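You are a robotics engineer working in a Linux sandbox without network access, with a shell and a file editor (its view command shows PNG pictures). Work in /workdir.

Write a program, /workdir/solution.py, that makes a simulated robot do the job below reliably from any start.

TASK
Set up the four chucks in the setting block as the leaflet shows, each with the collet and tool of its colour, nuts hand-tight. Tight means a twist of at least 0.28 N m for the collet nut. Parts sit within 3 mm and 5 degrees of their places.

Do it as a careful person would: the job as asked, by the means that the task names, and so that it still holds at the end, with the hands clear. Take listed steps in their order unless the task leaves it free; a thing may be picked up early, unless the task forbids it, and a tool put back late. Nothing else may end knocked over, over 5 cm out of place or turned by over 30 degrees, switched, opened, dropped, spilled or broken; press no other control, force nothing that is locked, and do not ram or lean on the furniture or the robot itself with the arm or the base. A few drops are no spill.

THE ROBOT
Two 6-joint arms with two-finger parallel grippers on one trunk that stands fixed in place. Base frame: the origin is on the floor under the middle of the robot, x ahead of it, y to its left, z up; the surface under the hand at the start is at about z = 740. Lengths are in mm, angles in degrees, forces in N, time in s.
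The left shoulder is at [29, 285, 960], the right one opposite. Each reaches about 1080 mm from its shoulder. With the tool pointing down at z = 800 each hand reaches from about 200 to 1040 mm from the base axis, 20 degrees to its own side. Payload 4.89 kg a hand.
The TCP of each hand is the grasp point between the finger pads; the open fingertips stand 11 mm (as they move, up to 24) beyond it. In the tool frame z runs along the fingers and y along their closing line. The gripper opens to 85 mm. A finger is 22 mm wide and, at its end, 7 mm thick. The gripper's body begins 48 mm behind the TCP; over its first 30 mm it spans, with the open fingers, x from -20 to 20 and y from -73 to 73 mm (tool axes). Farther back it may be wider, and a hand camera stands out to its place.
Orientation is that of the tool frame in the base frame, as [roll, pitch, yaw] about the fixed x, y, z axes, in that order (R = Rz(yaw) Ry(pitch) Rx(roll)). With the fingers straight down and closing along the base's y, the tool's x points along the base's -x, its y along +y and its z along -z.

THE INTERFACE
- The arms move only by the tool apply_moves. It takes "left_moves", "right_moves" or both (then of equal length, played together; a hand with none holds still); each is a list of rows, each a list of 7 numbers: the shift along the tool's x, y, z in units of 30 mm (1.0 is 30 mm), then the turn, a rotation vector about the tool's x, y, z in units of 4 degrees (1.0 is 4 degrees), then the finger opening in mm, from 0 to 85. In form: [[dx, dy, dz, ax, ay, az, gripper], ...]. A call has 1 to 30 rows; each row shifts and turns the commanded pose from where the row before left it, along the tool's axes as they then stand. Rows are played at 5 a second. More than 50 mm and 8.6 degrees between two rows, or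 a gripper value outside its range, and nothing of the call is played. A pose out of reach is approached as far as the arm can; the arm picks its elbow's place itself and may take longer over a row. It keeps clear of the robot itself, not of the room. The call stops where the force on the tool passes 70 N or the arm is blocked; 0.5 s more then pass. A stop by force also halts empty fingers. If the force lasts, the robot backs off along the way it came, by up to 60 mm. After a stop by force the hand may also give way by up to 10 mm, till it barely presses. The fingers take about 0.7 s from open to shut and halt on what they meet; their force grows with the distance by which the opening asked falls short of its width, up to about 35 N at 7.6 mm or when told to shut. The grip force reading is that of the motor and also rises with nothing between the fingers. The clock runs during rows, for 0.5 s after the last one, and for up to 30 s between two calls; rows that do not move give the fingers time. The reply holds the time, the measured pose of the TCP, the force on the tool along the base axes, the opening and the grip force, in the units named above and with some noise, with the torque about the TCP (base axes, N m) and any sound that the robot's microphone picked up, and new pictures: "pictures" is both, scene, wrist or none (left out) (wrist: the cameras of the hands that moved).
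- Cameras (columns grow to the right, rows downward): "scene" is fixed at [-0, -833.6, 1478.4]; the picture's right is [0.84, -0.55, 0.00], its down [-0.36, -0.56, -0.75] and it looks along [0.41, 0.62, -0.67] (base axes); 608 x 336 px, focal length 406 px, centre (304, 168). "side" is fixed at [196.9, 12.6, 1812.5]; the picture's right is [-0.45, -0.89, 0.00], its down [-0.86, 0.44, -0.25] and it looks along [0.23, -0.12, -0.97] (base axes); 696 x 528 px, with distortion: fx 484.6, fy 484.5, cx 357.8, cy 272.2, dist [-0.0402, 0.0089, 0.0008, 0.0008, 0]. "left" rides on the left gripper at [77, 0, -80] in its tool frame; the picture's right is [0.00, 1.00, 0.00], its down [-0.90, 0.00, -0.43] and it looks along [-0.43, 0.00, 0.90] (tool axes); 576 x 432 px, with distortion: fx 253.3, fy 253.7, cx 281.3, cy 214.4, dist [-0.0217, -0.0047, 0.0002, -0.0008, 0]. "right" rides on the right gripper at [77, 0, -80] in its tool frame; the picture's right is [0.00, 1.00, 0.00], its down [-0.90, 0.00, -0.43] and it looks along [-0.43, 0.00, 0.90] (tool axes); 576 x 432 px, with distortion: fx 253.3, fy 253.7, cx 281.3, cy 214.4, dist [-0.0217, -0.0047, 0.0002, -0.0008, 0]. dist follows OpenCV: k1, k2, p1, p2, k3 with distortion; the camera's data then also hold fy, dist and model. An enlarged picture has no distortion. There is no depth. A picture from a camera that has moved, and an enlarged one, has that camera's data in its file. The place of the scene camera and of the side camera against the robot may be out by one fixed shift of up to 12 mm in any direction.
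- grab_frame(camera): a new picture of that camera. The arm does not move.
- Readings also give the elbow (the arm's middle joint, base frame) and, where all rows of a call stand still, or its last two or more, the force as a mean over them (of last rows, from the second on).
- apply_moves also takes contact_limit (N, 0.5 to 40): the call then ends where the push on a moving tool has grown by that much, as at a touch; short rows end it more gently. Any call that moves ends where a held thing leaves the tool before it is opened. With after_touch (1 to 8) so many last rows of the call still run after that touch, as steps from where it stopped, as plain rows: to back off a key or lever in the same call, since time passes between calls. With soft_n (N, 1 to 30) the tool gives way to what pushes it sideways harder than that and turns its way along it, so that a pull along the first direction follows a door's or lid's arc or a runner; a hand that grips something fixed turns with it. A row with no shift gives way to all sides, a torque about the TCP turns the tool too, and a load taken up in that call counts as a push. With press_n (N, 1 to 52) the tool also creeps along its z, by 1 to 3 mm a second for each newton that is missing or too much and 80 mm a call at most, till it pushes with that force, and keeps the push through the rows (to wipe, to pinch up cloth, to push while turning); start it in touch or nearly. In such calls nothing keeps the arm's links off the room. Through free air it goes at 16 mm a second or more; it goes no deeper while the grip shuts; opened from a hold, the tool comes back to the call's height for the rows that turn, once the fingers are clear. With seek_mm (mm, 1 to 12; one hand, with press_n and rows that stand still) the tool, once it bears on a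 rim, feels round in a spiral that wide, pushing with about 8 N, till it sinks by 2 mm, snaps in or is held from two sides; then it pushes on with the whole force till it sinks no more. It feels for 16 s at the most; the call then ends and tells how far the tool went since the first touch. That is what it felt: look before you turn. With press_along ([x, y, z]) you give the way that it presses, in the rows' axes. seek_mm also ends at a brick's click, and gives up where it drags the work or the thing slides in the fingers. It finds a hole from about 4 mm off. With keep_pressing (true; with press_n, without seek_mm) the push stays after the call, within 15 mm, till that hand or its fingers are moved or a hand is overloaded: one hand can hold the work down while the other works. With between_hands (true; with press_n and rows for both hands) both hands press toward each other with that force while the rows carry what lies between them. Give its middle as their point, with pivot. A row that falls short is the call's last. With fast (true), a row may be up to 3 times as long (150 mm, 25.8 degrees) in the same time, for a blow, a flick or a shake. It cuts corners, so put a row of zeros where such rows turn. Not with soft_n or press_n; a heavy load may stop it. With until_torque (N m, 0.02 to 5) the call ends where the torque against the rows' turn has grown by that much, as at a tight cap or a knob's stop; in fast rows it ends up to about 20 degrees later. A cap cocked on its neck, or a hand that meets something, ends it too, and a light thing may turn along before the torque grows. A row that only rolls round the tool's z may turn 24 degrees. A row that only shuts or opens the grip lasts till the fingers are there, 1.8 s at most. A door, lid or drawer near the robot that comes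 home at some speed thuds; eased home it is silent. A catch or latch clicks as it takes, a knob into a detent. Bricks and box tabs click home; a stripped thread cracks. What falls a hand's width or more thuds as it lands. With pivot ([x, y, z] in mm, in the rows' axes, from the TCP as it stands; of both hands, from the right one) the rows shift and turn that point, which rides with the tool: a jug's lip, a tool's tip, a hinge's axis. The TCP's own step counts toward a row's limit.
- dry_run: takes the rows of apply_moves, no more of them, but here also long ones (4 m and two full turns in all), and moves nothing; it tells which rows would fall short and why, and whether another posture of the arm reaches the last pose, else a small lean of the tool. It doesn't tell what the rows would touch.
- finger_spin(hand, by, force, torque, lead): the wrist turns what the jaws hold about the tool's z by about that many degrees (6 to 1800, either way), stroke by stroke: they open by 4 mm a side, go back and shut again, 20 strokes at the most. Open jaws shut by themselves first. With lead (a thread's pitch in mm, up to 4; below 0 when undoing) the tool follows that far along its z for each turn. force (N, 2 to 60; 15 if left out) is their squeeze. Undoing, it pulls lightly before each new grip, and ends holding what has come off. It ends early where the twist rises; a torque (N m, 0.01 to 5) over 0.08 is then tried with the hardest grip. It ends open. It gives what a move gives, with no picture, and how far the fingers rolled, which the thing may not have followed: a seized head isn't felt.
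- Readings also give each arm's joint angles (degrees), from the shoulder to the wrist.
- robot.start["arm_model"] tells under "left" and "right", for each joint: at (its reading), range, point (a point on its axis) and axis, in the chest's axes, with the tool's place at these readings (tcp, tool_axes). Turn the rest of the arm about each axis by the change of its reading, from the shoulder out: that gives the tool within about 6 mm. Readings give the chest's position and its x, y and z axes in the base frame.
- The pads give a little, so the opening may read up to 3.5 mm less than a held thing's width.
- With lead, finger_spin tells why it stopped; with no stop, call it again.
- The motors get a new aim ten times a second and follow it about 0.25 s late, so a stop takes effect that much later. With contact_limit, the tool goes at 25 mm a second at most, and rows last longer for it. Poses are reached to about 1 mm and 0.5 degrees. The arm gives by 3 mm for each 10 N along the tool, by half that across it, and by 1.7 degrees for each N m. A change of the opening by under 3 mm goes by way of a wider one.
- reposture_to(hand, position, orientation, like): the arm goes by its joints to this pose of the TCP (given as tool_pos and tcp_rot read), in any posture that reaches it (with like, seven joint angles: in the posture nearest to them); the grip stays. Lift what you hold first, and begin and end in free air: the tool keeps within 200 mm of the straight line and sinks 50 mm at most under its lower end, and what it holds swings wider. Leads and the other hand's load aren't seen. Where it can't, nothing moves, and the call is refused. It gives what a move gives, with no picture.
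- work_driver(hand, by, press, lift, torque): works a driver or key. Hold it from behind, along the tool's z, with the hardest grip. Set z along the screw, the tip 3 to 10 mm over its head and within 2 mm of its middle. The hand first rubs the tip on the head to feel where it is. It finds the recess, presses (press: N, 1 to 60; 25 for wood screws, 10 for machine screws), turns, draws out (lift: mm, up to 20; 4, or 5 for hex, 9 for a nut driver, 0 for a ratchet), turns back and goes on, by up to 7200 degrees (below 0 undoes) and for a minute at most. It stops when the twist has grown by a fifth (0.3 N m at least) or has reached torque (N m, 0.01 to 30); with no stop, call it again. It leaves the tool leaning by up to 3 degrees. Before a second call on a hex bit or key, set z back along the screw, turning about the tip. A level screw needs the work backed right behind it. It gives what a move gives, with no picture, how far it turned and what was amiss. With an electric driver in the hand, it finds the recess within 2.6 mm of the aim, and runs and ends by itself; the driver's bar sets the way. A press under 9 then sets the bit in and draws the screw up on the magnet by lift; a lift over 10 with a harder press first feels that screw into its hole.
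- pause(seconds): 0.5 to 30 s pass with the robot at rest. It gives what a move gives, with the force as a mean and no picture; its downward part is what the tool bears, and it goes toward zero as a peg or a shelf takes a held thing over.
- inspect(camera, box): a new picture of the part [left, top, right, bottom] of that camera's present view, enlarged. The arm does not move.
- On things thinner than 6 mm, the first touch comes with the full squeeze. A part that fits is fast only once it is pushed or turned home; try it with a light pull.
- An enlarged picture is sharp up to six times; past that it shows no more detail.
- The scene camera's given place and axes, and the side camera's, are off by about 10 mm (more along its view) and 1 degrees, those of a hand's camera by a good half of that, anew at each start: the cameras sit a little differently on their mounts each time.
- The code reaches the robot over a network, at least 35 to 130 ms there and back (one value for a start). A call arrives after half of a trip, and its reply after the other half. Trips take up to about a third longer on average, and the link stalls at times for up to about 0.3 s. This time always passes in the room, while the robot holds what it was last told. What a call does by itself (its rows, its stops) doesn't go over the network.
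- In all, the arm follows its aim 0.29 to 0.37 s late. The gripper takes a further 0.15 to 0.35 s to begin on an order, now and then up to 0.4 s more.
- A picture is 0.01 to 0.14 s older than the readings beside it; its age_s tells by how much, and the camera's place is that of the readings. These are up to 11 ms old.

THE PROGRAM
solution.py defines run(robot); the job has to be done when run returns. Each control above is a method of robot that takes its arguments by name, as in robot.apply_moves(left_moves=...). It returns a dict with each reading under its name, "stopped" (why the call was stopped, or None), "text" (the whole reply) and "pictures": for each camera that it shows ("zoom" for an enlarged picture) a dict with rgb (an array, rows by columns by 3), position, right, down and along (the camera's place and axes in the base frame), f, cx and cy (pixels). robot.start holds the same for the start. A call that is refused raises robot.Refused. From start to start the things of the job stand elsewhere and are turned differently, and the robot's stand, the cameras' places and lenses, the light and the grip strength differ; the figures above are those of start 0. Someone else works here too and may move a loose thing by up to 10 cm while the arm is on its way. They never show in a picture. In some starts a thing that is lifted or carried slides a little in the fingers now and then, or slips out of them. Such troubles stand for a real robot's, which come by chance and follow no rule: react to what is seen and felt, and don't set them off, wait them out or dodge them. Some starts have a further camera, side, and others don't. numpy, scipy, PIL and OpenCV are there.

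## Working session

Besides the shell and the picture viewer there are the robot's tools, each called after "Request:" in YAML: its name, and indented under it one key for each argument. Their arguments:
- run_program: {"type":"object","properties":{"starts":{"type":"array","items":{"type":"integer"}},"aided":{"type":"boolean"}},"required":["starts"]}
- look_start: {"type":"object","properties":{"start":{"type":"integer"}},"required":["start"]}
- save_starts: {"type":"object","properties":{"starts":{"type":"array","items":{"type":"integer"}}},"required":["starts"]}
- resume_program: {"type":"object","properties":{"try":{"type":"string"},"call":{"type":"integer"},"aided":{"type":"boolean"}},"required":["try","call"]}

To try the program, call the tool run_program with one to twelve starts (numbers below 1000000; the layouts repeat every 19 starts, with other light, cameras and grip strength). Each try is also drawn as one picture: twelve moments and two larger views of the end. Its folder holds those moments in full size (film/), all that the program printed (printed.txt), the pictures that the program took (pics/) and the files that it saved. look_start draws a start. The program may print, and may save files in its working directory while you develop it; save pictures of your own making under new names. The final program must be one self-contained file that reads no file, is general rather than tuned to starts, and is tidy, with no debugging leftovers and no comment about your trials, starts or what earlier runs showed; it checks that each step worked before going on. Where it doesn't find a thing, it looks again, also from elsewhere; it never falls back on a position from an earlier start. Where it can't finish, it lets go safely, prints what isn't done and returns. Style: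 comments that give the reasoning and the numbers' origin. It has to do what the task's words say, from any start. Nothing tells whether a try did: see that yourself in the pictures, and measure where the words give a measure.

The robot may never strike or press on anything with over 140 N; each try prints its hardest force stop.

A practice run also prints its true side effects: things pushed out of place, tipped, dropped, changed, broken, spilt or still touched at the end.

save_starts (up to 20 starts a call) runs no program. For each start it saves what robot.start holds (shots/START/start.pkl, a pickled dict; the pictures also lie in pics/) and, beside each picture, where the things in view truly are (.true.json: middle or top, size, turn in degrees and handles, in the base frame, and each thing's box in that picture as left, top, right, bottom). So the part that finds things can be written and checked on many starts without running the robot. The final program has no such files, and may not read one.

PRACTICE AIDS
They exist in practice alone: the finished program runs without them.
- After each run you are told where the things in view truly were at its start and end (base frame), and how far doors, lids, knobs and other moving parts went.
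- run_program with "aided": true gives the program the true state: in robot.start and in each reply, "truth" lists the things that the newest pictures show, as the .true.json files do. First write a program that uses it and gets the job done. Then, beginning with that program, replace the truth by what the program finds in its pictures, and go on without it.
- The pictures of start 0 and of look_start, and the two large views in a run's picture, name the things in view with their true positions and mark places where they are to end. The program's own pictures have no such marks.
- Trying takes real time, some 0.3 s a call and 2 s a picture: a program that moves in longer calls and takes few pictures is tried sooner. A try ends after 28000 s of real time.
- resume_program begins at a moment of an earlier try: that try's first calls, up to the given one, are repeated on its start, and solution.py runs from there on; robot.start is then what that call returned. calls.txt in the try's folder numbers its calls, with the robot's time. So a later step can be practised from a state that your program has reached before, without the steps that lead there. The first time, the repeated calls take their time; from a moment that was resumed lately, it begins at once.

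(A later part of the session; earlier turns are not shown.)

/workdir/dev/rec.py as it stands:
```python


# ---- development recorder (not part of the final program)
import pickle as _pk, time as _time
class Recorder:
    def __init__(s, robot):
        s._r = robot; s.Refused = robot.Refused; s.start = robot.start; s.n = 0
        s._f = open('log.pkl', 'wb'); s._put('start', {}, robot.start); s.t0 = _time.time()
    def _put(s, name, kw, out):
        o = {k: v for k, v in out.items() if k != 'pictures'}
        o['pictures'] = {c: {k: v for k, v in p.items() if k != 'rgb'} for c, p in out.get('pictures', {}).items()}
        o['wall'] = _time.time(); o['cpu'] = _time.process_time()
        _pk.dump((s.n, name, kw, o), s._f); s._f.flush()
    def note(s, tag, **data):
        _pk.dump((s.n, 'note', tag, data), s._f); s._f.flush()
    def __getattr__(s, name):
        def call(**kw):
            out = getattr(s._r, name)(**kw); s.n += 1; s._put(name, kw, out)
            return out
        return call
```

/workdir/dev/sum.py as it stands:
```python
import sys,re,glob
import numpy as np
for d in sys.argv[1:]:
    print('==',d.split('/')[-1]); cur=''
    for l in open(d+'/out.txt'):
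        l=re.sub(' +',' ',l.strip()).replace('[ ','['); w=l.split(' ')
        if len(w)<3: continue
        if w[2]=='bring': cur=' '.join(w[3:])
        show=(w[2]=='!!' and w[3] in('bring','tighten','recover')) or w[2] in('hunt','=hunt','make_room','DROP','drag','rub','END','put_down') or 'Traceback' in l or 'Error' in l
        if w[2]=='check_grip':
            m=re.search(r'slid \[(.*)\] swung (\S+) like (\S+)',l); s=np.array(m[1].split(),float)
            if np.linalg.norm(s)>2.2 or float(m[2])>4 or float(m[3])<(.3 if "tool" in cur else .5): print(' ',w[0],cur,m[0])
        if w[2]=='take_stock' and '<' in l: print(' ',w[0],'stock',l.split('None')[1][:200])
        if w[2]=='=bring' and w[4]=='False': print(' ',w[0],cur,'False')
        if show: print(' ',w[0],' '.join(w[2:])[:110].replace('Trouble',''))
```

Request:
run_program:
  starts: [300,283,284,285,286,287,288,289,290,292,295,298]

```text
start 300: the program ran to its end; ended at 1809 s after 1348 calls; force stops 0; side effects: none; picture: runs/025_start300/film.png
truly, at the start (base frame, mm): red-ringed chuck middle [529.0, 208.0, 797.0], turned 81.0 degrees; red collet middle [241.0, -642.0, 757.0], turned 148.0 degrees; red-collared touch stylus middle [390.0, -558.0, 788.0], turned -90.0 degrees; yellow-ringed chuck middle [533.0, -3.0, 797.0], turned 176.0 degrees; yellow collet middle [318.0, -158.0, 757.0], turned -148.0 degrees; yellow-collared twist drill middle [390.0, -516.0, 793.0], turned -90.0 degrees; green-ringed chuck middle [558.0, 107.0, 797.0], turned 11.0 degrees; green collet middle [374.0, -187.0, 757.0], turned 37.0 degrees; green-collared reamer middle [390.0, -432.0, 791.0], turned -90.0 degrees; blue-ringed chuck middle [318.0, 230.0, 797.0], turned -169.0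 degrees; blue collet middle [248.0, -470.0, 757.0], turned 164.0 degrees; blue-collared countersink middle [259.0, -351.0, 780.0], turned 76.0 degrees; collet nut middle [324.0, -75.0, 752.0], turned -74.0 degrees; collet nut middle [417.0, -266.0, 752.0], turned -81.0 degrees; collet nut middle [393.0, -374.0, 752.0], turned -12.0 degrees; collet nut middle [316.0, -252.0, 752.0], turned -34.0 degrees
truly, at the end (base frame, mm): red-ringed chuck middle [480.0, -103.0, 803.0], turned -89.0 degrees; red collet middle [480.0, -103.0, 854.0], turned -118.0 degrees; red-collared touch stylus middle [480.0, -103.0, 882.0], turned 1.0 degrees; yellow-ringed chuck middle [480.0, -181.0, 803.0], turned 90.0 degrees; yellow collet middle [480.0, -181.0, 854.0], turned -151.0 degrees; yellow-collared twist drill middle [480.0, -181.0, 887.0], turned 23.0 degrees; green-ringed chuck middle [480.0, -260.0, 803.0], turned -89.0 degrees; green collet middle [480.0, -260.0, 854.0], turned 39.0 degrees; green-collared reamer middle [481.0, -260.0, 885.0], turned 95.0 degrees; blue-ringed chuck middle [480.0, -337.0, 803.0], turned 91.0 degrees; blue collet middle [480.0, -337.0, 854.0], turned -149.0 degrees; blue-collared countersink middle [480.0, -337.0, 877.0], turned -48.0 degrees; collet nut middle [480.0, -103.0, 863.0], turned 27.0 degrees; collet nut middle [480.0, -181.0, 863.0], turned 94.0 degrees; collet nut middle [480.0, -260.0, 863.0], turned 132.0 degrees; collet nut middle [480.0, -337.0, 863.0], turned 145.0 degrees
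test [ 250. -175.  825.] l30@90 y90 True [ 315.8   14.4 1110.6] l31@125 y-55 right hand would fall short: row 4, 5, 6, 7 (row 4: the arm would meet the other arm; short by 5.0 mm and 0.0 degrees; no clear posture reaches the last pose from here; it does with the tool turned by
T1: the red chuck slipped out of the fingers
T2: the yellow chuck slipped out of the fingers
T4: dev drop of blue chuck
T1: the red collet is no longer where it was
T4: dev drop of blue tool
T4: dev put-down
T1 (red): done
T2 (yellow): done
T3 (green): done
T4 (blue): done

start 283: the program ran to its end; ended at 1802 s after 1380 calls; force stops 0; side effects: none; picture: runs/025_start283/film.png
truly, at the start (base frame, mm): red-ringed chuck middle [662.0, 158.0, 797.0], turned 73.0 degrees; red collet middle [676.0, 51.0, 757.0], turned 13.0 degrees; red-collared touch stylus middle [740.0, -308.0, 788.0], turned -90.0 degrees; yellow-ringed chuck middle [600.0, 302.0, 797.0], turned 56.0 degrees; yellow collet middle [867.0, -312.0, 757.0], turned 112.0 degrees; yellow-collared twist drill middle [740.0, -266.0, 793.0], turned -90.0 degrees; green-ringed chuck middle [787.0, 446.0, 760.0], turned -176.0 degrees; green collet middle [716.0, -124.0, 757.0], turned -42.0 degrees; green-collared reamer middle [740.0, -182.0, 791.0], turned -90.0 degrees; blue-ringed chuck middle [742.0, 124.0, 797.0], turned -99.0 degrees; blue collet middle [810.0, -243.0, 757.0], turned 104.0 degrees; blue-collared countersink middle [591.0, -319.0, 780.0], turned 84.0 degrees; collet nut middle [714.0, 460.0, 752.0], turned -104.0 degrees; collet nut middle [726.0, -58.0, 752.0], turned -74.0 degrees; collet nut middle [635.0, -31.0, 752.0], turned -57.0 degrees; collet nut middle [648.0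, -370.0, 752.0], turned -28.0 degrees
truly, at the end (base frame, mm): red-ringed chuck middle [830.0, 147.0, 803.0], turned -90.0 degrees; red collet middle [830.0, 147.0, 854.0], turned 27.0 degrees; red-collared touch stylus middle [830.0, 147.0, 882.0], turned -99.0 degrees; yellow-ringed chuck middle [830.0, 69.0, 803.0], turned -89.0 degrees; yellow collet middle [830.0, 68.0, 854.0], turned 116.0 degrees; yellow-collared twist drill middle [831.0, 68.0, 887.0], turned 6.0 degrees; green-ringed chuck middle [830.0, -10.0, 803.0], turned 91.0 degrees; green collet middle [830.0, -10.0, 854.0], turned -29.0 degrees; green-collared reamer middle [830.0, -10.0, 885.0], turned -71.0 degrees; blue-ringed chuck middle [830.0, -87.0, 803.0], turned 90.0 degrees; blue collet middle [830.0, -87.0, 854.0], turned 131.0 degrees; blue-collared countersink middle [830.0, -87.0, 877.0], turned 91.0 degrees; collet nut middle [830.0, -87.0, 863.0], turned 39.0 degrees; collet nut middle [830.0, 147.0, 863.0], turned 94.0 degrees; collet nut middle [830.0, 69.0, 863.0], turned 103.0 degrees; collet nut middle [830.0, -10.0, 863.0], turned -166.0 degrees
T2: dev drop of yellow chuck
T4: dev put-down
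T4: the blue chuck slipped out of the fingers
T1: dev drop of red collet
T1: the nut slipped out of the fingers
T4: the nut slipped out of the fingers
T4: the blue tool slipped out of the fingers
T1 (red): done
T2 (yellow): done
T3 (green): done
T4 (blue): done

start 284: the program ran to its end; ended at 3938 s after 3133 calls; force stops 0; side effects: th chuck1 on the floor; th collet2 on the floor; picture: runs/025_start284/film.png
truly, at the start (base frame, mm): red-ringed chuck middle [786.0, 142.0, 797.0], turned 119.0 degrees; red collet middle [740.0, -355.0, 757.0], turned 105.0 degrees; red-collared touch stylus middle [640.0, -408.0, 788.0], turned -90.0 degrees; yellow-ringed chuck middle [504.0, 90.0, 797.0], turned 34.0 degrees; yellow collet middle [618.0, -162.0, 757.0], turned 28.0 degrees; yellow-collared twist drill middle [640.0, -366.0, 793.0], turned -90.0 degrees; green-ringed chuck middle [648.0, 351.0, 760.0], turned 168.0 degrees; green collet middle [491.0, -41.0, 757.0], turned 119.0 degrees; green-collared reamer middle [640.0, -282.0, 791.0], turned -90.0 degrees; blue-ringed chuck middle [615.0, 24.0, 760.0], turned 84.0 degrees; blue collet middle [630.0, -215.0, 757.0], turned -16.0 degrees; blue-collared countersink middle [760.0, -288.0, 780.0], turned 87.0 degrees; collet nut middle [531.0, -136.0, 752.0], turned 113.0 degrees; collet nut middle [613.0, -75.0, 752.0], turned -92.0 degrees; collet nut middle [569.0, -15.0, 752.0], turned -77.0 degrees; collet nut middle [496.0, -320.0, 752.0], turned -149.0 degrees
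truly, at the end (base frame, mm): red-ringed chuck middle [730.0, 47.0, 803.0], turned -91.0 degrees; red collet middle [730.0, 47.0, 854.0], turned 120.0 degrees; red-collared touch stylus middle [640.0, -408.0, 788.0], turned -90.0 degrees; yellow-ringed chuck middle [270.0, -111.0, 21.0], turned -63.0 degrees; yellow collet middle [618.0, -162.0, 757.0], turned 28.0 degrees; yellow-collared twist drill middle [640.0, -366.0, 793.0], turned -90.0 degrees; green-ringed chuck middle [730.0, -109.0, 803.0], turned 89.0 degrees; green collet middle [251.0, -165.0, 11.0], turned -151.0 degrees; green-collared reamer middle [640.0, -282.0, 791.0], turned -90.0 degrees; blue-ringed chuck middle [730.0, -187.0, 803.0], turned -89.0 degrees; blue collet middle [729.0, -187.0, 854.0], turned 45.0 degrees; blue-collared countersink middle [515.0, 63.0, 780.0], turned 147.0 degrees; collet nut middle [531.0, -136.0, 752.0], turned 113.0 degrees; collet nut middle [613.0, -75.0, 752.0], turned -92.0 degrees; collet nut middle [572.0, -22.0, 752.0], turned -72.0 degrees; collet nut middle [496.0, -320.0, 752.0], turned -149.0 degrees
T1: the red chuck slipped out of the fingers
T2: dev drop of yellow chuck
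T2: the yellow chuck is nowhere to be seen
T2: the yellow chuck is nowhere to be seen
T2: the yellow chuck is nowhere to be seen
T2: the yellow chuck is nowhere to be seen
T2: the yellow chuck is nowhere to be seen
T2: the yellow chuck is nowhere to be seen
T2: the yellow chuck is nowhere to be seen
T2: the yellow chuck is nowhere to be seen
T1: the red collet slipped out of the fingers
T3: the green collet is nowhere to be seen
T3: the green collet is nowhere to be seen
T1: the red collet does not go in
T3: the green collet is nowhere to be seen
T3: the green collet is nowhere to be seen
T3: the green collet is nowhere to be seen
Giving up: dev time limit
T1 (red): not done: nut, tool, tightening
T2 (yellow): not done: chuck, collet, nut, tool, tightening
T3 (green): not done: collet, nut, tool, tightening
T4 (blue): not done: nut, tool, tightening

start 285: the program ran to its end; ended at 1631 s after 1139 calls; force stops 0; side effects: none; picture: runs/025_start285/film.png
truly, at the start (base frame, mm): red-ringed chuck middle [418.0, 207.0, 797.0], turned -162.0 degrees; red collet middle [566.0, -613.0, 757.0], turned -141.0 degrees; red-collared touch stylus middle [490.0, -558.0, 788.0], turned -90.0 degrees; yellow-ringed chuck middle [336.0, -86.0, 797.0], turned 100.0 degrees; yellow collet middle [424.0, -606.0, 757.0], turned -65.0 degrees; yellow-collared twist drill middle [490.0, -516.0, 793.0], turned -90.0 degrees; green-ringed chuck middle [462.0, -82.0, 760.0], turned -89.0 degrees; green collet middle [321.0, -152.0, 751.0], turned -88.0 degrees; green-collared reamer middle [490.0, -432.0, 791.0], turned -90.0 degrees; blue-ringed chuck middle [379.0, -163.0, 760.0], turned -65.0 degrees; blue collet middle [337.0, -295.0, 757.0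], turned -77.0 degrees; blue-collared countersink middle [499.0, -354.0, 780.0], turned 18.0 degrees; collet nut middle [585.0, 151.0, 752.0], turned -78.0 degrees; collet nut middle [491.0, -272.0, 752.0], turned -174.0 degrees; collet nut middle [588.0, 29.0, 752.0], turned 103.0 degrees; collet nut middle [470.0, -206.0, 752.0], turned -82.0 degrees
truly, at the end (base frame, mm): red-ringed chuck middle [580.0, -103.0, 803.0], turned 90.0 degrees; red collet middle [580.0, -103.0, 854.0], turned -96.0 degrees; red-collared touch stylus middle [580.0, -102.0, 882.0], turned 1.0 degrees; yellow-ringed chuck middle [580.0, -181.0, 803.0], turned 90.0 degrees; yellow collet middle [580.0, -181.0, 854.0], turned 41.0 degrees; yellow-collared twist drill middle [580.0, -181.0, 887.0], turned 21.0 degrees; green-ringed chuck middle [580.0, -259.0, 803.0], turned 91.0 degrees; green collet middle [580.0, -260.0, 854.0], turned 129.0 degrees; green-collared reamer middle [580.0, -260.0, 885.0], turned -143.0 degrees; blue-ringed chuck middle [580.0, -337.0, 803.0], turned 91.0 degrees; blue collet middle [579.0, -337.0, 854.0], turned -44.0 degrees; blue-collared countersink middle [579.0, -337.0, 877.0], turned 160.0 degrees; collet nut middle [580.0, -337.0, 863.0], turned 85.0 degrees; collet nut middle [580.0, -259.0, 863.0], turned -12.0 degrees; collet nut middle [580.0, -103.0, 863.0], turned -81.0 degrees; collet nut middle [580.0, -181.0, 863.0], turned 125.0 degrees
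T1: dev drop of red chuck
T2: dev put-down
T3: the fingers did not close on the nut
T4: dev drop of blue tool
T1 (red): done
T2 (yellow): done
T3 (green): done
T4 (blue): done

start 286: the program ran to its end; ended at 1934 s after 1444 calls; force stops 0; side effects: none; picture: runs/025_start286/film.png
truly, at the start (base frame, mm): red-ringed chuck middle [425.0, 322.0, 797.0], turned 106.0 degrees; red collet middle [479.0, -281.0, 757.0], turned -10.0 degrees; red-collared touch stylus middle [390.0, -408.0, 788.0], turned -90.0 degrees; yellow-ringed chuck middle [387.0, -138.0, 797.0], turned -13.0 degrees; yellow collet middle [287.0, -127.0, 757.0], turned 166.0 degrees; yellow-collared twist drill middle [390.0, -366.0, 793.0], turned -90.0 degrees; green-ringed chuck middle [292.0, 341.0, 797.0], turned 112.0 degrees; green collet middle [228.0, -361.0, 757.0], turned 0.0 degrees; green-collared reamer middle [390.0, -282.0, 791.0], turned -90.0 degrees; blue-ringed chuck middle [361.0, -38.0, 797.0], turned -33.0 degrees; blue collet middle [404.0, -220.0, 757.0], turned 11.0 degrees; blue-collared countersink middle [452.0, -347.0, 780.0], turned 179.0 degrees; collet nut middle [285.0, -42.0, 752.0], turned 97.0 degrees; collet nut middle [361.0, 79.0, 752.0], turned -56.0 degrees; collet nut middle [339.0, -221.0, 752.0], turned -150.0 degrees; collet nut middle [530.0, -341.0, 752.0], turned 97.0 degrees
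truly, at the end (base frame, mm): red-ringed chuck middle [480.0, 46.0, 803.0], turned -90.0 degrees; red collet middle [480.0, 46.0, 854.0], turned -26.0 degrees; red-collared touch stylus middle [480.0, 46.0, 882.0], turned -14.0 degrees; yellow-ringed chuck middle [480.0, -31.0, 803.0], turned -89.0 degrees; yellow collet middle [479.0, -31.0, 854.0], turned 37.0 degrees; yellow-collared twist drill middle [479.0, -30.0, 887.0], turned 23.0 degrees; green-ringed chuck middle [480.0, -110.0, 803.0], turned 91.0 degrees; green collet middle [480.0, -109.0, 854.0], turned 5.0 degrees; green-collared reamer middle [480.0, -109.0, 885.0], turned -59.0 degrees; blue-ringed chuck middle [480.0, -188.0, 803.0], turned 91.0 degrees; blue collet middle [480.0, -188.0, 854.0], turned 9.0 degrees; blue-collared countersink middle [480.0, -188.0, 877.0], turned -134.0 degrees; collet nut middle [480.0, -31.0, 863.0], turned -107.0 degrees; collet nut middle [480.0, 46.0, 863.0], turned 58.0 degrees; collet nut middle [480.0, -110.0, 863.0], turned 31.0 degrees; collet nut middle [480.0, -188.0, 863.0], turned -60.0 degrees
T2: dev drop of yellow chuck
T4: the blue chuck slipped out of the fingers
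T4: the blue chuck cannot be brought to its socket in this grip
T1: dev drop of nut
T2: the nut slipped out of the fingers
T4: dev put-down
T1 (red): done
T2 (yellow): done
T3 (green): done
T4 (blue): done

start 287: the program ran to its end; ended at 2456 s after 1761 calls; force stops 0; side effects: none; picture: runs/025_start287/film.png
truly, at the start (base frame, mm): red-ringed chuck middle [304.0, 235.0, 797.0], turned 10.0 degrees; red collet middle [288.0, -217.0, 757.0], turned 69.0 degrees; red-collared touch stylus middle [440.0, -408.0, 788.0], turned -90.0 degrees; yellow-ringed chuck middle [325.0, 30.0, 797.0], turned 178.0 degrees; yellow collet middle [311.0, -135.0, 757.0], turned -23.0 degrees; yellow-collared twist drill middle [440.0, -366.0, 793.0], turned -90.0 degrees; green-ringed chuck middle [467.0, 75.0, 760.0], turned -171.0 degrees; green collet middle [308.0, -463.0, 757.0], turned -135.0 degrees; green-collared reamer middle [440.0, -282.0, 791.0], turned -90.0 degrees; blue-ringed chuck middle [440.0, -114.0, 763.0], turned 33.0 degrees; blue collet middle [579.0, -363.0, 757.0], turned 118.0 degrees; blue-collared countersink middle [452.0, -40.0, 780.0], turned 71.0 degrees; collet nut middle [424.0, 22.0, 752.0], turned -65.0 degrees; collet nut middle [567.0, 215.0, 752.0], turned 162.0 degrees; collet nut middle [366.0, -120.0, 752.0], turned -88.0 degrees; collet nut middle [435.0, -211.0, 752.0], turned -133.0 degrees
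truly, at the end (base frame, mm): red-ringed chuck middle [530.0, 47.0, 803.0], turned -90.0 degrees; red collet middle [530.0, 47.0, 854.0], turned 84.0 degrees; red-collared touch stylus middle [531.0, 47.0, 882.0], turned -1.0 degrees; yellow-ringed chuck middle [530.0, -32.0, 803.0], turned 90.0 degrees; yellow collet middle [530.0, -32.0, 854.0], turned -21.0 degrees; yellow-collared twist drill middle [530.0, -32.0, 887.0], turned -31.0 degrees; green-ringed chuck middle [530.0, -110.0, 803.0], turned 90.0 degrees; green collet middle [530.0, -110.0, 854.0], turned -137.0 degrees; green-collared reamer middle [530.0, -110.0, 885.0], turned -89.0 degrees; blue-ringed chuck middle [530.0, -187.0, 803.0], turned 90.0 degrees; blue collet middle [529.0, -187.0, 854.0], turned 149.0 degrees; blue-collared countersink middle [529.0, -187.0, 877.0], turned 88.0 degrees; collet nut middle [530.0, -32.0, 863.0], turned 81.0 degrees; collet nut middle [530.0, 47.0, 863.0], turned -63.0 degrees; collet nut middle [530.0, -187.0, 863.0], turned 72.0 degrees; collet nut middle [530.0, -110.0, 863.0], turned 27.0 degrees
T3: something is in the way of the green chuck
T4: dev drop of blue chuck
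T3: dev drop of green tool
T4: dev put-down
T1 (red): done
T2 (yellow): done
T3 (green): done
T4 (blue): done

start 288: the program ran to its end; ended at 1886 s after 1404 calls; force stops 0; side effects: none; picture: runs/025_start288/film.png
truly, at the start (base frame, mm): red-ringed chuck middle [422.0, -208.0, 797.0], turned -76.0 degrees; red collet middle [240.0, -325.0, 757.0], turned 56.0 degrees; red-collared touch stylus middle [390.0, -558.0, 788.0], turned -90.0 degrees; yellow-ringed chuck middle [337.0, -151.0, 760.0], turned -24.0 degrees; yellow collet middle [348.0, -607.0, 757.0], turned 118.0 degrees; yellow-collared twist drill middle [390.0, -516.0, 793.0], turned -90.0 degrees; green-ringed chuck middle [246.0, 114.0, 797.0], turned -73.0 degrees; green collet middle [249.0, -512.0, 757.0], turned -75.0 degrees; green-collared reamer middle [390.0, -432.0, 791.0], turned -90.0 degrees; blue-ringed chuck middle [389.0, -71.0, 760.0], turned 97.0 degrees; blue collet middle [428.0, -635.0, 757.0], turned 47.0 degrees; blue-collared countersink middle [231.0, -395.0, 780.0], turned -11.0 degrees; collet nut middle [529.0, 171.0, 752.0], turned 107.0 degrees; collet nut middle [327.0, -258.0, 752.0], turned -140.0 degrees; collet nut middle [362.0, -349.0, 752.0], turned -176.0 degrees; collet nut middle [255.0, -171.0, 752.0], turned -148.0 degrees
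truly, at the end (base frame, mm): red-ringed chuck middle [480.0, -103.0, 803.0], turned -90.0 degrees; red collet middle [479.0, -103.0, 854.0], turned 66.0 degrees; red-collared touch stylus middle [479.0, -103.0, 882.0], turned -2.0 degrees; yellow-ringed chuck middle [480.0, -181.0, 803.0], turned -90.0 degrees; yellow collet middle [480.0, -181.0, 854.0], turned -151.0 degrees; yellow-collared twist drill middle [480.0, -181.0, 887.0], turned 124.0 degrees; green-ringed chuck middle [480.0, -260.0, 803.0], turned 90.0 degrees; green collet middle [480.0, -259.0, 854.0], turned -36.0 degrees; green-collared reamer middle [480.0, -259.0, 885.0], turned 107.0 degrees; blue-ringed chuck middle [480.0, -338.0, 803.0], turned 91.0 degrees; blue collet middle [480.0, -337.0, 854.0], turned 74.0 degrees; blue-collared countersink middle [480.0, -337.0, 877.0], turned 36.0 degrees; collet nut middle [480.0, -338.0, 863.0], turned -121.0 degrees; collet nut middle [480.0, -103.0, 863.0], turned 51.0 degrees; collet nut middle [480.0, -181.0, 863.0], turned 0.0 degrees; collet nut middle [480.0, -260.0, 863.0], turned 29.0 degrees
T1: dev put-down
T4: dev drop of blue chuck
T2: dev drop of yellow tool
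T2: the yellow tool cannot be brought to its socket in this grip
T1 (red): done
T2 (yellow): done
T3 (green): done
T4 (blue): done

start 289: the program ran to its end; ended at 1682 s after 1235 calls; force stops 0; side effects: none; picture: runs/025_start289/film.png
truly, at the start (base frame, mm): red-ringed chuck middle [562.0, 214.0, 797.0], turned 126.0 degrees; red collet middle [420.0, -327.0, 757.0], turned -12.0 degrees; red-collared touch stylus middle [440.0, -508.0, 788.0], turned -90.0 degrees; yellow-ringed chuck middle [295.0, 53.0, 797.0], turned 122.0 degrees; yellow collet middle [506.0, -425.0, 757.0], turned -13.0 degrees; yellow-collared twist drill middle [440.0, -466.0, 793.0], turned -90.0 degrees; green-ringed chuck middle [573.0, 51.0, 797.0], turned 67.0 degrees; green collet middle [273.0, -284.0, 757.0], turned 150.0 degrees; green-collared reamer middle [440.0, -382.0, 791.0], turned -90.0 degrees; blue-ringed chuck middle [345.0, -26.0, 760.0], turned 9.0 degrees; blue collet middle [452.0, -243.0, 757.0], turned -170.0 degrees; blue-collared countersink middle [443.0, -175.0, 780.0], turned 128.0 degrees; collet nut middle [339.0, -98.0, 752.0], turned 20.0 degrees; collet nut middle [375.0, -182.0, 752.0], turned 57.0 degrees; collet nut middle [296.0, -207.0, 752.0], turned -132.0 degrees; collet nut middle [425.0, -95.0, 752.0], turned -168.0 degrees
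truly, at the end (base frame, mm): red-ringed chuck middle [530.0, -53.0, 803.0], turned 91.0 degrees; red collet middle [530.0, -53.0, 854.0], turned -6.0 degrees; red-collared touch stylus middle [530.0, -53.0, 882.0], turned 15.0 degrees; yellow-ringed chuck middle [530.0, -132.0, 803.0], turned 90.0 degrees; yellow collet middle [530.0, -132.0, 854.0], turned 5.0 degrees; yellow-collared twist drill middle [530.0, -132.0, 887.0], turned -59.0 degrees; green-ringed chuck middle [530.0, -210.0, 803.0], turned 91.0 degrees; green collet middle [530.0, -210.0, 854.0], turned 179.0 degrees; green-collared reamer middle [530.0, -210.0, 885.0], turned 35.0 degrees; blue-ringed chuck middle [530.0, -288.0, 803.0], turned -90.0 degrees; blue collet middle [529.0, -288.0, 854.0], turned 175.0 degrees; blue-collared countersink middle [529.0, -288.0, 877.0], turned 127.0 degrees; collet nut middle [530.0, -210.0, 863.0], turned -179.0 degrees; collet nut middle [530.0, -132.0, 863.0], turned -124.0 degrees; collet nut middle [530.0, -288.0, 863.0], turned 45.0 degrees; collet nut middle [530.0, -53.0, 863.0], turned -7.0 degrees
T2: dev put-down
T3: dev drop of green chuck
T1: the fingers did not close on the red collet
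T3: dev drop of green tool
T1 (red): done
T2 (yellow): done
T3 (green): done
T4 (blue): done

start 290: the program ran to its end; ended at 1983 s after 1444 calls; force stops 0; side effects: none; picture: runs/025_start290/film.png
truly, at the start (base frame, mm): red-ringed chuck middle [533.0, 105.0, 797.0], turned 14.0 degrees; red collet middle [319.0, -274.0, 757.0], turned -112.0 degrees; red-collared touch stylus middle [390.0, -508.0, 788.0], turned -90.0 degrees; yellow-ringed chuck middle [453.0, 273.0, 797.0], turned -152.0 degrees; yellow collet middle [226.0, -309.0, 757.0], turned 83.0 degrees; yellow-collared twist drill middle [390.0, -466.0, 793.0], turned -90.0 degrees; green-ringed chuck middle [367.0, -137.0, 760.0], turned -90.0 degrees; green collet middle [298.0, -577.0, 757.0], turned 39.0 degrees; green-collared reamer middle [390.0, -382.0, 791.0], turned -90.0 degrees; blue-ringed chuck middle [267.0, -208.0, 797.0], turned -34.0 degrees; blue collet middle [519.0, -381.0, 757.0], turned -79.0 degrees; blue-collared countersink middle [593.0, -548.0, 780.0], turned -15.0 degrees; collet nut middle [319.0, -66.0, 752.0], turned 39.0 degrees; collet nut middle [390.0, -277.0, 752.0], turned 56.0 degrees; collet nut middle [395.0, -46.0, 752.0], turned 167.0 degrees; collet nut middle [260.0, 17.0, 752.0], turned -116.0 degrees
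truly, at the end (base frame, mm): red-ringed chuck middle [480.0, -53.0, 803.0], turned -89.0 degrees; red collet middle [480.0, -53.0, 854.0], turned 126.0 degrees; red-collared touch stylus middle [480.0, -53.0, 882.0], turned -140.0 degrees; yellow-ringed chuck middle [480.0, -131.0, 803.0], turned 90.0 degrees; yellow collet middle [479.0, -131.0, 854.0], turned 102.0 degrees; yellow-collared twist drill middle [479.0, -131.0, 887.0], turned 100.0 degrees; green-ringed chuck middle [480.0, -209.0, 803.0], turned 90.0 degrees; green collet middle [480.0, -209.0, 854.0], turned 104.0 degrees; green-collared reamer middle [480.0, -209.0, 885.0], turned -103.0 degrees; blue-ringed chuck middle [480.0, -287.0, 803.0], turned -90.0 degrees; blue collet middle [480.0, -287.0, 854.0], turned -50.0 degrees; blue-collared countersink middle [480.0, -287.0, 877.0], turned 15.0 degrees; collet nut middle [480.0, -209.0, 863.0], turned -157.0 degrees; collet nut middle [480.0, -131.0, 863.0], turned -113.0 degrees; collet nut middle [480.0, -53.0, 863.0], turned -3.0 degrees; collet nut middle [480.0, -287.0, 863.0], turned 45.0 degrees
T4: dev drop of blue chuck
T1: the red collet slipped out of the fingers
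T1: the red collet slipped out of the fingers
T1: dev drop of red tool
T2: dev put-down
T1 (red): done
T2 (yellow): done
T3 (green): done
T4 (blue): done

start 292: the program ran to its end; ended at 1561 s after 1139 calls; force stops 0; side effects: none; picture: runs/025_start292/film.png
truly, at the start (base frame, mm): red-ringed chuck middle [256.0, 114.0, 797.0], turned -79.0 degrees; red collet middle [470.0, -507.0, 757.0], turned 41.0 degrees; red-collared touch stylus middle [390.0, -458.0, 788.0], turned -90.0 degrees; yellow-ringed chuck middle [268.0, 226.0, 797.0], turned 55.0 degrees; yellow collet middle [423.0, -532.0, 757.0], turned 88.0 degrees; yellow-collared twist drill middle [390.0, -416.0, 793.0], turned -90.0 degrees; green-ringed chuck middle [336.0, 13.0, 797.0], turned 173.0 degrees; green collet middle [477.0, -340.0, 757.0], turned 88.0 degrees; green-collared reamer middle [390.0, -332.0, 791.0], turned -90.0 degrees; blue-ringed chuck middle [389.0, -162.0, 797.0], turned -171.0 degrees; blue collet middle [494.0, -405.0, 757.0], turned -126.0 degrees; blue-collared countersink middle [255.0, -438.0, 780.0], turned -160.0 degrees; collet nut middle [378.0, -73.0, 752.0], turned 58.0 degrees; collet nut middle [256.0, -50.0, 752.0], turned 19.0 degrees; collet nut middle [259.0, -205.0, 752.0], turned 148.0 degrees; collet nut middle [372.0, -243.0, 752.0], turned 19.0 degrees
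truly, at the end (base frame, mm): red-ringed chuck middle [480.0, -3.0, 803.0], turned -90.0 degrees; red collet middle [480.0, -3.0, 854.0], turned 86.0 degrees; red-collared touch stylus middle [480.0, -3.0, 882.0], turned -14.0 degrees; yellow-ringed chuck middle [480.0, -81.0, 803.0], turned -89.0 degrees; yellow collet middle [480.0, -81.0, 854.0], turned 140.0 degrees; yellow-collared twist drill middle [480.0, -81.0, 887.0], turned 9.0 degrees; green-ringed chuck middle [480.0, -159.0, 803.0], turned 89.0 degrees; green collet middle [480.0, -160.0, 854.0], turned 145.0 degrees; green-collared reamer middle [480.0, -159.0, 885.0], turned -137.0 degrees; blue-ringed chuck middle [480.0, -238.0, 803.0], turned 91.0 degrees; blue collet middle [480.0, -237.0, 854.0], turned -80.0 degrees; blue-collared countersink middle [480.0, -237.0, 877.0], turned -99.0 degrees; collet nut middle [480.0, -81.0, 863.0], turned 171.0 degrees; collet nut middle [480.0, -3.0, 863.0], turned -179.0 degrees; collet nut middle [480.0, -238.0, 863.0], turned -50.0 degrees; collet nut middle [480.0, -159.0, 863.0], turned 179.0 degrees
T2: dev put-down
T4: dev drop of blue chuck
T1: dev drop of nut
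T1 (red): done
T2 (yellow): done
T3 (green): done
T4 (blue): done

start 295: the program ran to its end; ended at 1628 s after 1112 calls; force stops 0; side effects: none; picture: runs/025_start295/film.png
truly, at the start (base frame, mm): red-ringed chuck middle [256.0, 206.0, 797.0], turned -102.0 degrees; red collet middle [284.0, -483.0, 757.0], turned -13.0 degrees; red-collared touch stylus middle [390.0, -458.0, 788.0], turned -90.0 degrees; yellow-ringed chuck middle [249.0, 135.0, 797.0], turned -119.0 degrees; yellow collet middle [582.0, -360.0, 757.0], turned -152.0 degrees; yellow-collared twist drill middle [390.0, -416.0, 793.0], turned -90.0 degrees; green-ringed chuck middle [313.0, -150.0, 797.0], turned -87.0 degrees; green collet middle [448.0, -459.0, 757.0], turned 178.0 degrees; green-collared reamer middle [390.0, -332.0, 791.0], turned -90.0 degrees; blue-ringed chuck middle [487.0, 54.0, 800.0], turned -121.0 degrees; blue collet middle [231.0, -153.0, 757.0], turned 1.0 degrees; blue-collared countersink middle [236.0, -311.0, 780.0], turned -53.0 degrees; collet nut middle [380.0, -22.0, 752.0], turned -93.0 degrees; collet nut middle [305.0, -215.0, 752.0], turned 163.0 degrees; collet nut middle [304.0, -44.0, 752.0], turned 51.0 degrees; collet nut middle [391.0, -230.0, 752.0], turned 100.0 degrees
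truly, at the end (base frame, mm): red-ringed chuck middle [480.0, -3.0, 803.0], turned 90.0 degrees; red collet middle [480.0, -3.0, 854.0], turned -15.0 degrees; red-collared touch stylus middle [480.0, -3.0, 882.0], turned 16.0 degrees; yellow-ringed chuck middle [480.0, -81.0, 803.0], turned -89.0 degrees; yellow collet middle [480.0, -81.0, 854.0], turned -110.0 degrees; yellow-collared twist drill middle [480.0, -81.0, 887.0], turned 28.0 degrees; green-ringed chuck middle [480.0, -159.0, 803.0], turned -89.0 degrees; green collet middle [480.0, -159.0, 854.0], turned -166.0 degrees; green-collared reamer middle [480.0, -159.0, 885.0], turned 70.0 degrees; blue-ringed chuck middle [480.0, -237.0, 803.0], turned 91.0 degrees; blue collet middle [480.0, -238.0, 854.0], turned 0.0 degrees; blue-collared countersink middle [480.0, -238.0, 877.0], turned -36.0 degrees; collet nut middle [480.0, -3.0, 863.0], turned 68.0 degrees; collet nut middle [480.0, -159.0, 863.0], turned -65.0 degrees; collet nut middle [480.0, -237.0, 863.0], turned -151.0 degrees; collet nut middle [480.0, -81.0, 863.0], turned -68.0 degrees
T2: dev drop of yellow chuck
T3: dev put-down
T3: dev drop of green tool
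T1 (red): done
T2 (yellow): done
T3 (green): done
T4 (blue): done

start 298: the program ran to its end; ended at 1981 s after 1440 calls; force stops 0; side effects: none; picture: runs/025_start298/film.png
truly, at the start (base frame, mm): red-ringed chuck middle [489.0, 245.0, 797.0], turned 150.0 degrees; red collet middle [433.0, -590.0, 757.0], turned 74.0 degrees; red-collared touch stylus middle [390.0, -558.0, 788.0], turned -90.0 degrees; yellow-ringed chuck middle [496.0, 118.0, 760.0], turned 90.0 degrees; yellow collet middle [286.0, -252.0, 757.0], turned 44.0 degrees; yellow-collared twist drill middle [390.0, -516.0, 793.0], turned -90.0 degrees; green-ringed chuck middle [406.0, -61.0, 797.0], turned -156.0 degrees; green collet middle [373.0, -249.0, 757.0], turned -33.0 degrees; green-collared reamer middle [390.0, -432.0, 791.0], turned -90.0 degrees; blue-ringed chuck middle [382.0, 170.0, 797.0], turned -107.0 degrees; blue collet middle [266.0, -325.0, 757.0], turned -174.0 degrees; blue-collared countersink middle [500.0, -467.0, 780.0], turned 113.0 degrees; collet nut middle [498.0, 23.0, 752.0], turned -53.0 degrees; collet nut middle [240.0, -52.0, 752.0], turned -24.0 degrees; collet nut middle [299.0, -124.0, 752.0], turned -168.0 degrees; collet nut middle [372.0, -177.0, 752.0], turned -31.0 degrees
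truly, at the end (base frame, mm): red-ringed chuck middle [480.0, -103.0, 803.0], turned 89.0 degrees; red collet middle [480.0, -103.0, 854.0], turned 122.0 degrees; red-collared touch stylus middle [480.0, -103.0, 882.0], turned 1.0 degrees; yellow-ringed chuck middle [480.0, -182.0, 803.0], turned -90.0 degrees; yellow collet middle [480.0, -182.0, 854.0], turned 47.0 degrees; yellow-collared twist drill middle [480.0, -182.0, 887.0], turned 7.0 degrees; green-ringed chuck middle [480.0, -259.0, 803.0], turned 90.0 degrees; green collet middle [479.0, -259.0, 854.0], turned -116.0 degrees; green-collared reamer middle [479.0, -258.0, 885.0], turned -47.0 degrees; blue-ringed chuck middle [480.0, -337.0, 803.0], turned 89.0 degrees; blue collet middle [479.0, -337.0, 854.0], turned 95.0 degrees; blue-collared countersink middle [480.0, -337.0, 877.0], turned 143.0 degrees; collet nut middle [480.0, -103.0, 863.0], turned 119.0 degrees; collet nut middle [480.0, -337.0, 863.0], turned 135.0 degrees; collet nut middle [480.0, -259.0, 863.0], turned -6.0 degrees; collet nut middle [480.0, -182.0, 863.0], turned 132.0 degrees
T3: dev drop of green chuck
T4: dev put-down
T4: the blue collet is no longer where it was
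T2: dev drop of yellow tool
T1 (red): done
T2 (yellow): done
T3 (green): done
T4 (blue): done
```

```bash
cd /workdir && cat build.sh && python3 dev/sum.py runs/025_* 2>&1 | head -120
```

```text
#!/bin/bash
# usage: build.sh [experiment.py]  -> lib.py (the program) and solution.py
cd /workdir; cat src/*.py > lib.py
if [ -n "$1" ]; then cat lib.py dev/rec.py "$@" > solution.py; else cp lib.py solution.py; fi
python3 -c "import ast;ast.parse(open('solution.py').read())"
== 025_start283
  114 stock  16: <green chuck [789.2 391. 743.5] t75.1@93> cpu16
  164 DROP <yellow chuck [828.3 66.7 835.4] t0.2@90> 15 17
  166 !! bring ('dev drop of yellow chuck')
  262 stock  14: <green chuck [789.3 390.9 743.1] t75.1@93> cpu12
  270 !! bring ('dev put-down')
  270 put_down right
  347 stock  14: <green chuck [789. 391.2 743.5] t75.2@93> cpu14
  356 !! bring ('the blue chuck slipped out of the fingers')
  430 stock  14: <green chuck [789.1 390.9 743.6] t75.1@93> cpu12
  539 DROP <red collet [831.3 147.6 879.8] t0.1@-15> 9 11
  541 !! bring ('dev drop of red collet')
  703 !! bring ('the nut slipped out of the fingers')
  940 !! bring ('the nut slipped out of the fingers')
  1153 !! bring ('the blue tool slipped out of the fingers')
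  1380 END cpu 152 wall 2542
== 025_start284
  114 stock  16: <green chuck [647.3 296.3 743.9] t75.0@90> <blue chuck [669. 29.7 743.7] t74.8@-174> cpu17
  128 !! bring ('the red chuck slipped out of the fingers')
  202 stock  16: <red chuck [813.9 55.7 760.8] t90.0@74> <green chuck [647.4 296.3 743.4] t74.7@90> <blue chuck [668.5 29.7 744.2] t74.6@-174> cpu15
  212 DROP <yellow chuck [594.5 7.9 801.9] t0.2@59> 2 12
  214 !! bring ('dev drop of yellow chuck')
  292 hunt yellow chuck [32] ((0.38, <yellow chuck [620.2 -165.2 853.6] l0@147 y0>), (0.45, <yellow chuck [729.9 -31
  332 =hunt -> False cpu19
  332 hunt green collet [32] ((0.30, <green collet [636.2 358.8 749.1] t79.7@67>), (0.45, <green collet [490.8 -41.2
  350 =hunt -> False cpu7
  350 stock  14: <green chuck [647.3 296.5 743.7] t74.6@90> <red chuck [813.5 55.8 761.6] t90.4@74> <blue chuck [688.9 21.5 747.5] t77.4@-177> cpu41
  372 0 red chuck 0 slid [6.8 -0.2 0.5] swung 40.5 like 0.60
  406 !! bring ('the yellow chuck is nowhere to be seen')
  514 hunt yellow chuck [48] ((0.44, <yellow chuck [620.9 -162. 854.6] l0@-142 y-0>), (0.45, <yellow chuck [729.9 -3
  550 =hunt -> False cpu20
  550 hunt green collet [48] ((0.38, <green collet [645.3 404.6 758. ] l89@92 y-88>))
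  568 =hunt -> False cpu9
  568 stock  13: <green chuck [647.2 296.7 743.5] t74.6@90> <blue chuck [687.1 20.9 744.4] t74.8@-178> cpu50
  588 2 green chuck 0 slid [2.9 0.2 0.9] swung 35.4 like 0.80
  683 3 blue chuck 0 slid [0.7 0.2 4.3] swung 24.6 like 0.64
  687 3 blue chuck 0 slid [0.1 0.1 -2.6] swung 4.6 like 0.68
  719 !! bring ('the yellow chuck is nowhere to be seen')
  823 hunt yellow chuck [48] ((0.37, <yellow chuck [618.3 -161.1 857. ] l0@-107 y-0>), (0.45, <yellow chuck [729.9 -
  852 =hunt -> False cpu14
  852 hunt green collet [48] ()
  883 =hunt -> False cpu12
  883 !! bring ('the yellow chuck is nowhere to be seen')
  989 hunt yellow chuck [48] ((0.20, <yellow chuck [621.8 -161.6 854.9] l1@-167 y-0>), (0.45, <yellow chuck [729.9 -
  1018 =hunt -> False cpu15
  1018 hunt green collet [48] ()
  1036 =hunt -> False cpu9
  1036 !! bring ('the yellow chuck is nowhere to be seen')
  1142 hunt yellow chuck [48] ((0.38, <yellow chuck [620.2 -161.1 856. ] l0@-107 y-0>), (0.45, <yellow chuck [729.9 -
  1151 =hunt -> False cpu8
  1151 hunt green collet [48] ()
  1169 =hunt -> False cpu11
  1169 !! bring ('the yellow chuck is nowhere to be seen')
  1273 hunt yellow chuck [48] ((0.43, <yellow chuck [619. -161.4 857.1] l0@-90 y-0>), (0.45, <yellow chuck [729.9 -31
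  1282 =hunt -> False cpu10
  1282 hunt green collet [48] ()
  1309 =hunt -> False cpu12
  1309 !! bring ('the yellow chuck is nowhere to be seen')
  1413 hunt yellow chuck [48] ((0.20, <yellow chuck [852.6 564.3 778.4] l80@104 y-77>), (0.11, <yellow chuck [624.9 -
  1433 =hunt -> False cpu15
  1433 hunt green collet [48] ()
  1451 =hunt -> False cpu10
  1451 !! bring ('the yellow chuck is nowhere to be seen')
  1557 hunt yellow chuck [48] ((0.26, <yellow chuck [618.9 -159.3 857.2] l0@129 y0>), (0.45, <yellow chuck [729.9 -31
  1566 =hunt -> False cpu12
  1566 hunt green collet [48] ()
  1584 =hunt -> False cpu10
  1584 !! bring ('the yellow chuck is nowhere to be seen')
  1688 hunt yellow chuck [48] ((0.36, <yellow chuck [620.7 -162.9 854.9] l0@-135 y-0>), (0.45, <yellow chuck [729.9 -
  1709 =hunt -> False cpu16
  1709 hunt green collet [48] ()
  1729 =hunt -> False cpu12
  1742 !! bring ('the red collet slipped out of the fingers')
  1850 hunt yellow chuck [48] ((0.31, <yellow chuck [621. -160.9 855.9] l0@-141 y-0>))
  1859 =hunt -> False cpu13
  1859 hunt green collet [48] ()
  1868 =hunt -> False cpu11
  1868 stock  11: <red collet [738.1 -301.3 749.4] t84.3@112> cpu42
  1899 make_room <red collet [738.5 -301.9 748.9] t84.4@110> [24]
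  1907 put_down right
  1911 0 red collet 0 False
  2018 hunt yellow chuck [46] ((0.34, <yellow chuck [618.4 -163.9 856.1] l0@-177 y-0>))
  2027 =hunt -> False cpu7
  2027 hunt green collet [46] ()
  2045 =hunt -> False cpu11
  2045 stock  10: <red collet [737.8 -301.5 749.5] t85.6@111> <nut [495.4 -319.6 737.6] t0.2@-126> cpu33
  2045 !! bring ('the green collet is nowhere to be seen')
  2151 hunt yellow chuck [48] ((0.18, <yellow chuck [622.8 -163. 854.8] l0@-155 y-0>))
  2169 =hunt -> False cpu16
  2169 hunt green collet [48] ((0.45, <green collet [729.9 -109. 842.3] t0.0@0>))
  2187 =hunt -> False cpu12
  2187 stock  10: <red collet [738.1 -301.5 750.1] t86.3@112> cpu47
  2187 !! bring ('the green collet is nowhere to be seen')
  2291 hunt yellow chuck [48] ((0.41, <yellow chuck [620.2 -162.8 855.6] l0@-133 y-0>))
  2309 =hunt -> False cpu14
  2309 hunt green collet [48] ((0.45, <green collet [729.9 -109. 842.3] t0.0@0>))
  2336 =hunt -> False cpu13
  2336 stock  10: <red collet [737.7 -301.4 749.6] t84.4@111> cpu44
  2504 !! bring ('the red collet does not go in')
  2504 put_down right
  2617 hunt yellow chuck [48] ((0.39, <yellow chuck [619.1 -162.5 857.5] l0@-99 y-0>))
  2617 =hunt -> False cpu7
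  2617 hunt green collet [48] ()
  2635 =hunt -> False cpu11
  2635 stock  10: <red collet [606.5 39.1 749.3] t85.6@86> cpu37
  2669 !! bring ('the green collet is nowhere to be seen')
  2773 hunt yellow chuck [48] ((0.29, <yellow chuck [668.8 -370.1 852.7] l0@-124 y-0>), (0.15, <yellow chuck [623.2 -
  2809 =hunt -> False cpu22
  2809 hunt green collet [48] ((0.45, <green collet [729.9 -109. 842.3] t0.0@0>))
  2827 =hunt -> False cpu10
  2827 !! bring ('the green collet is nowhere to be seen')
  2933 hunt yellow chuck [48] ((0.34, <yellow chuck [618.6 -160.6 857.3] l0@163 y0>))
  2942 =hunt -> False cpu11
  2942 hunt green collet [48] ((0.45, <green collet [729.9 -109. 842.3] t0.0@0>))
  2960 =hunt -> False cpu10
  2960 !! bring ('the green collet is nowhere to be seen')
  3064 hunt yellow chuck [48] ((0.35, <yellow chuck [621.1 -162.5 855. ] l0@-130 y-0>))
  3093 =hunt -> False cpu19
  3093 hunt green collet [48] ((0.45, <green collet [729.9 -109. 842.3] t0.0@0>))
  3129 =hunt -> False cpu13
```

```bash
cd /workdir && ./build.sh && wc solution.py && awk 'length>120' solution.py | wc -l && grep -n -i -E "trace|inject|debug|open\(|imwrite|pickle|start [0-9]|trial|TODO" solution.py | head -30; python3 -m pyflakes solution.py 2>&1 | head
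```

```text
  2263  14634 115970 solution.py
0
python3.13: No module named pyflakes
```

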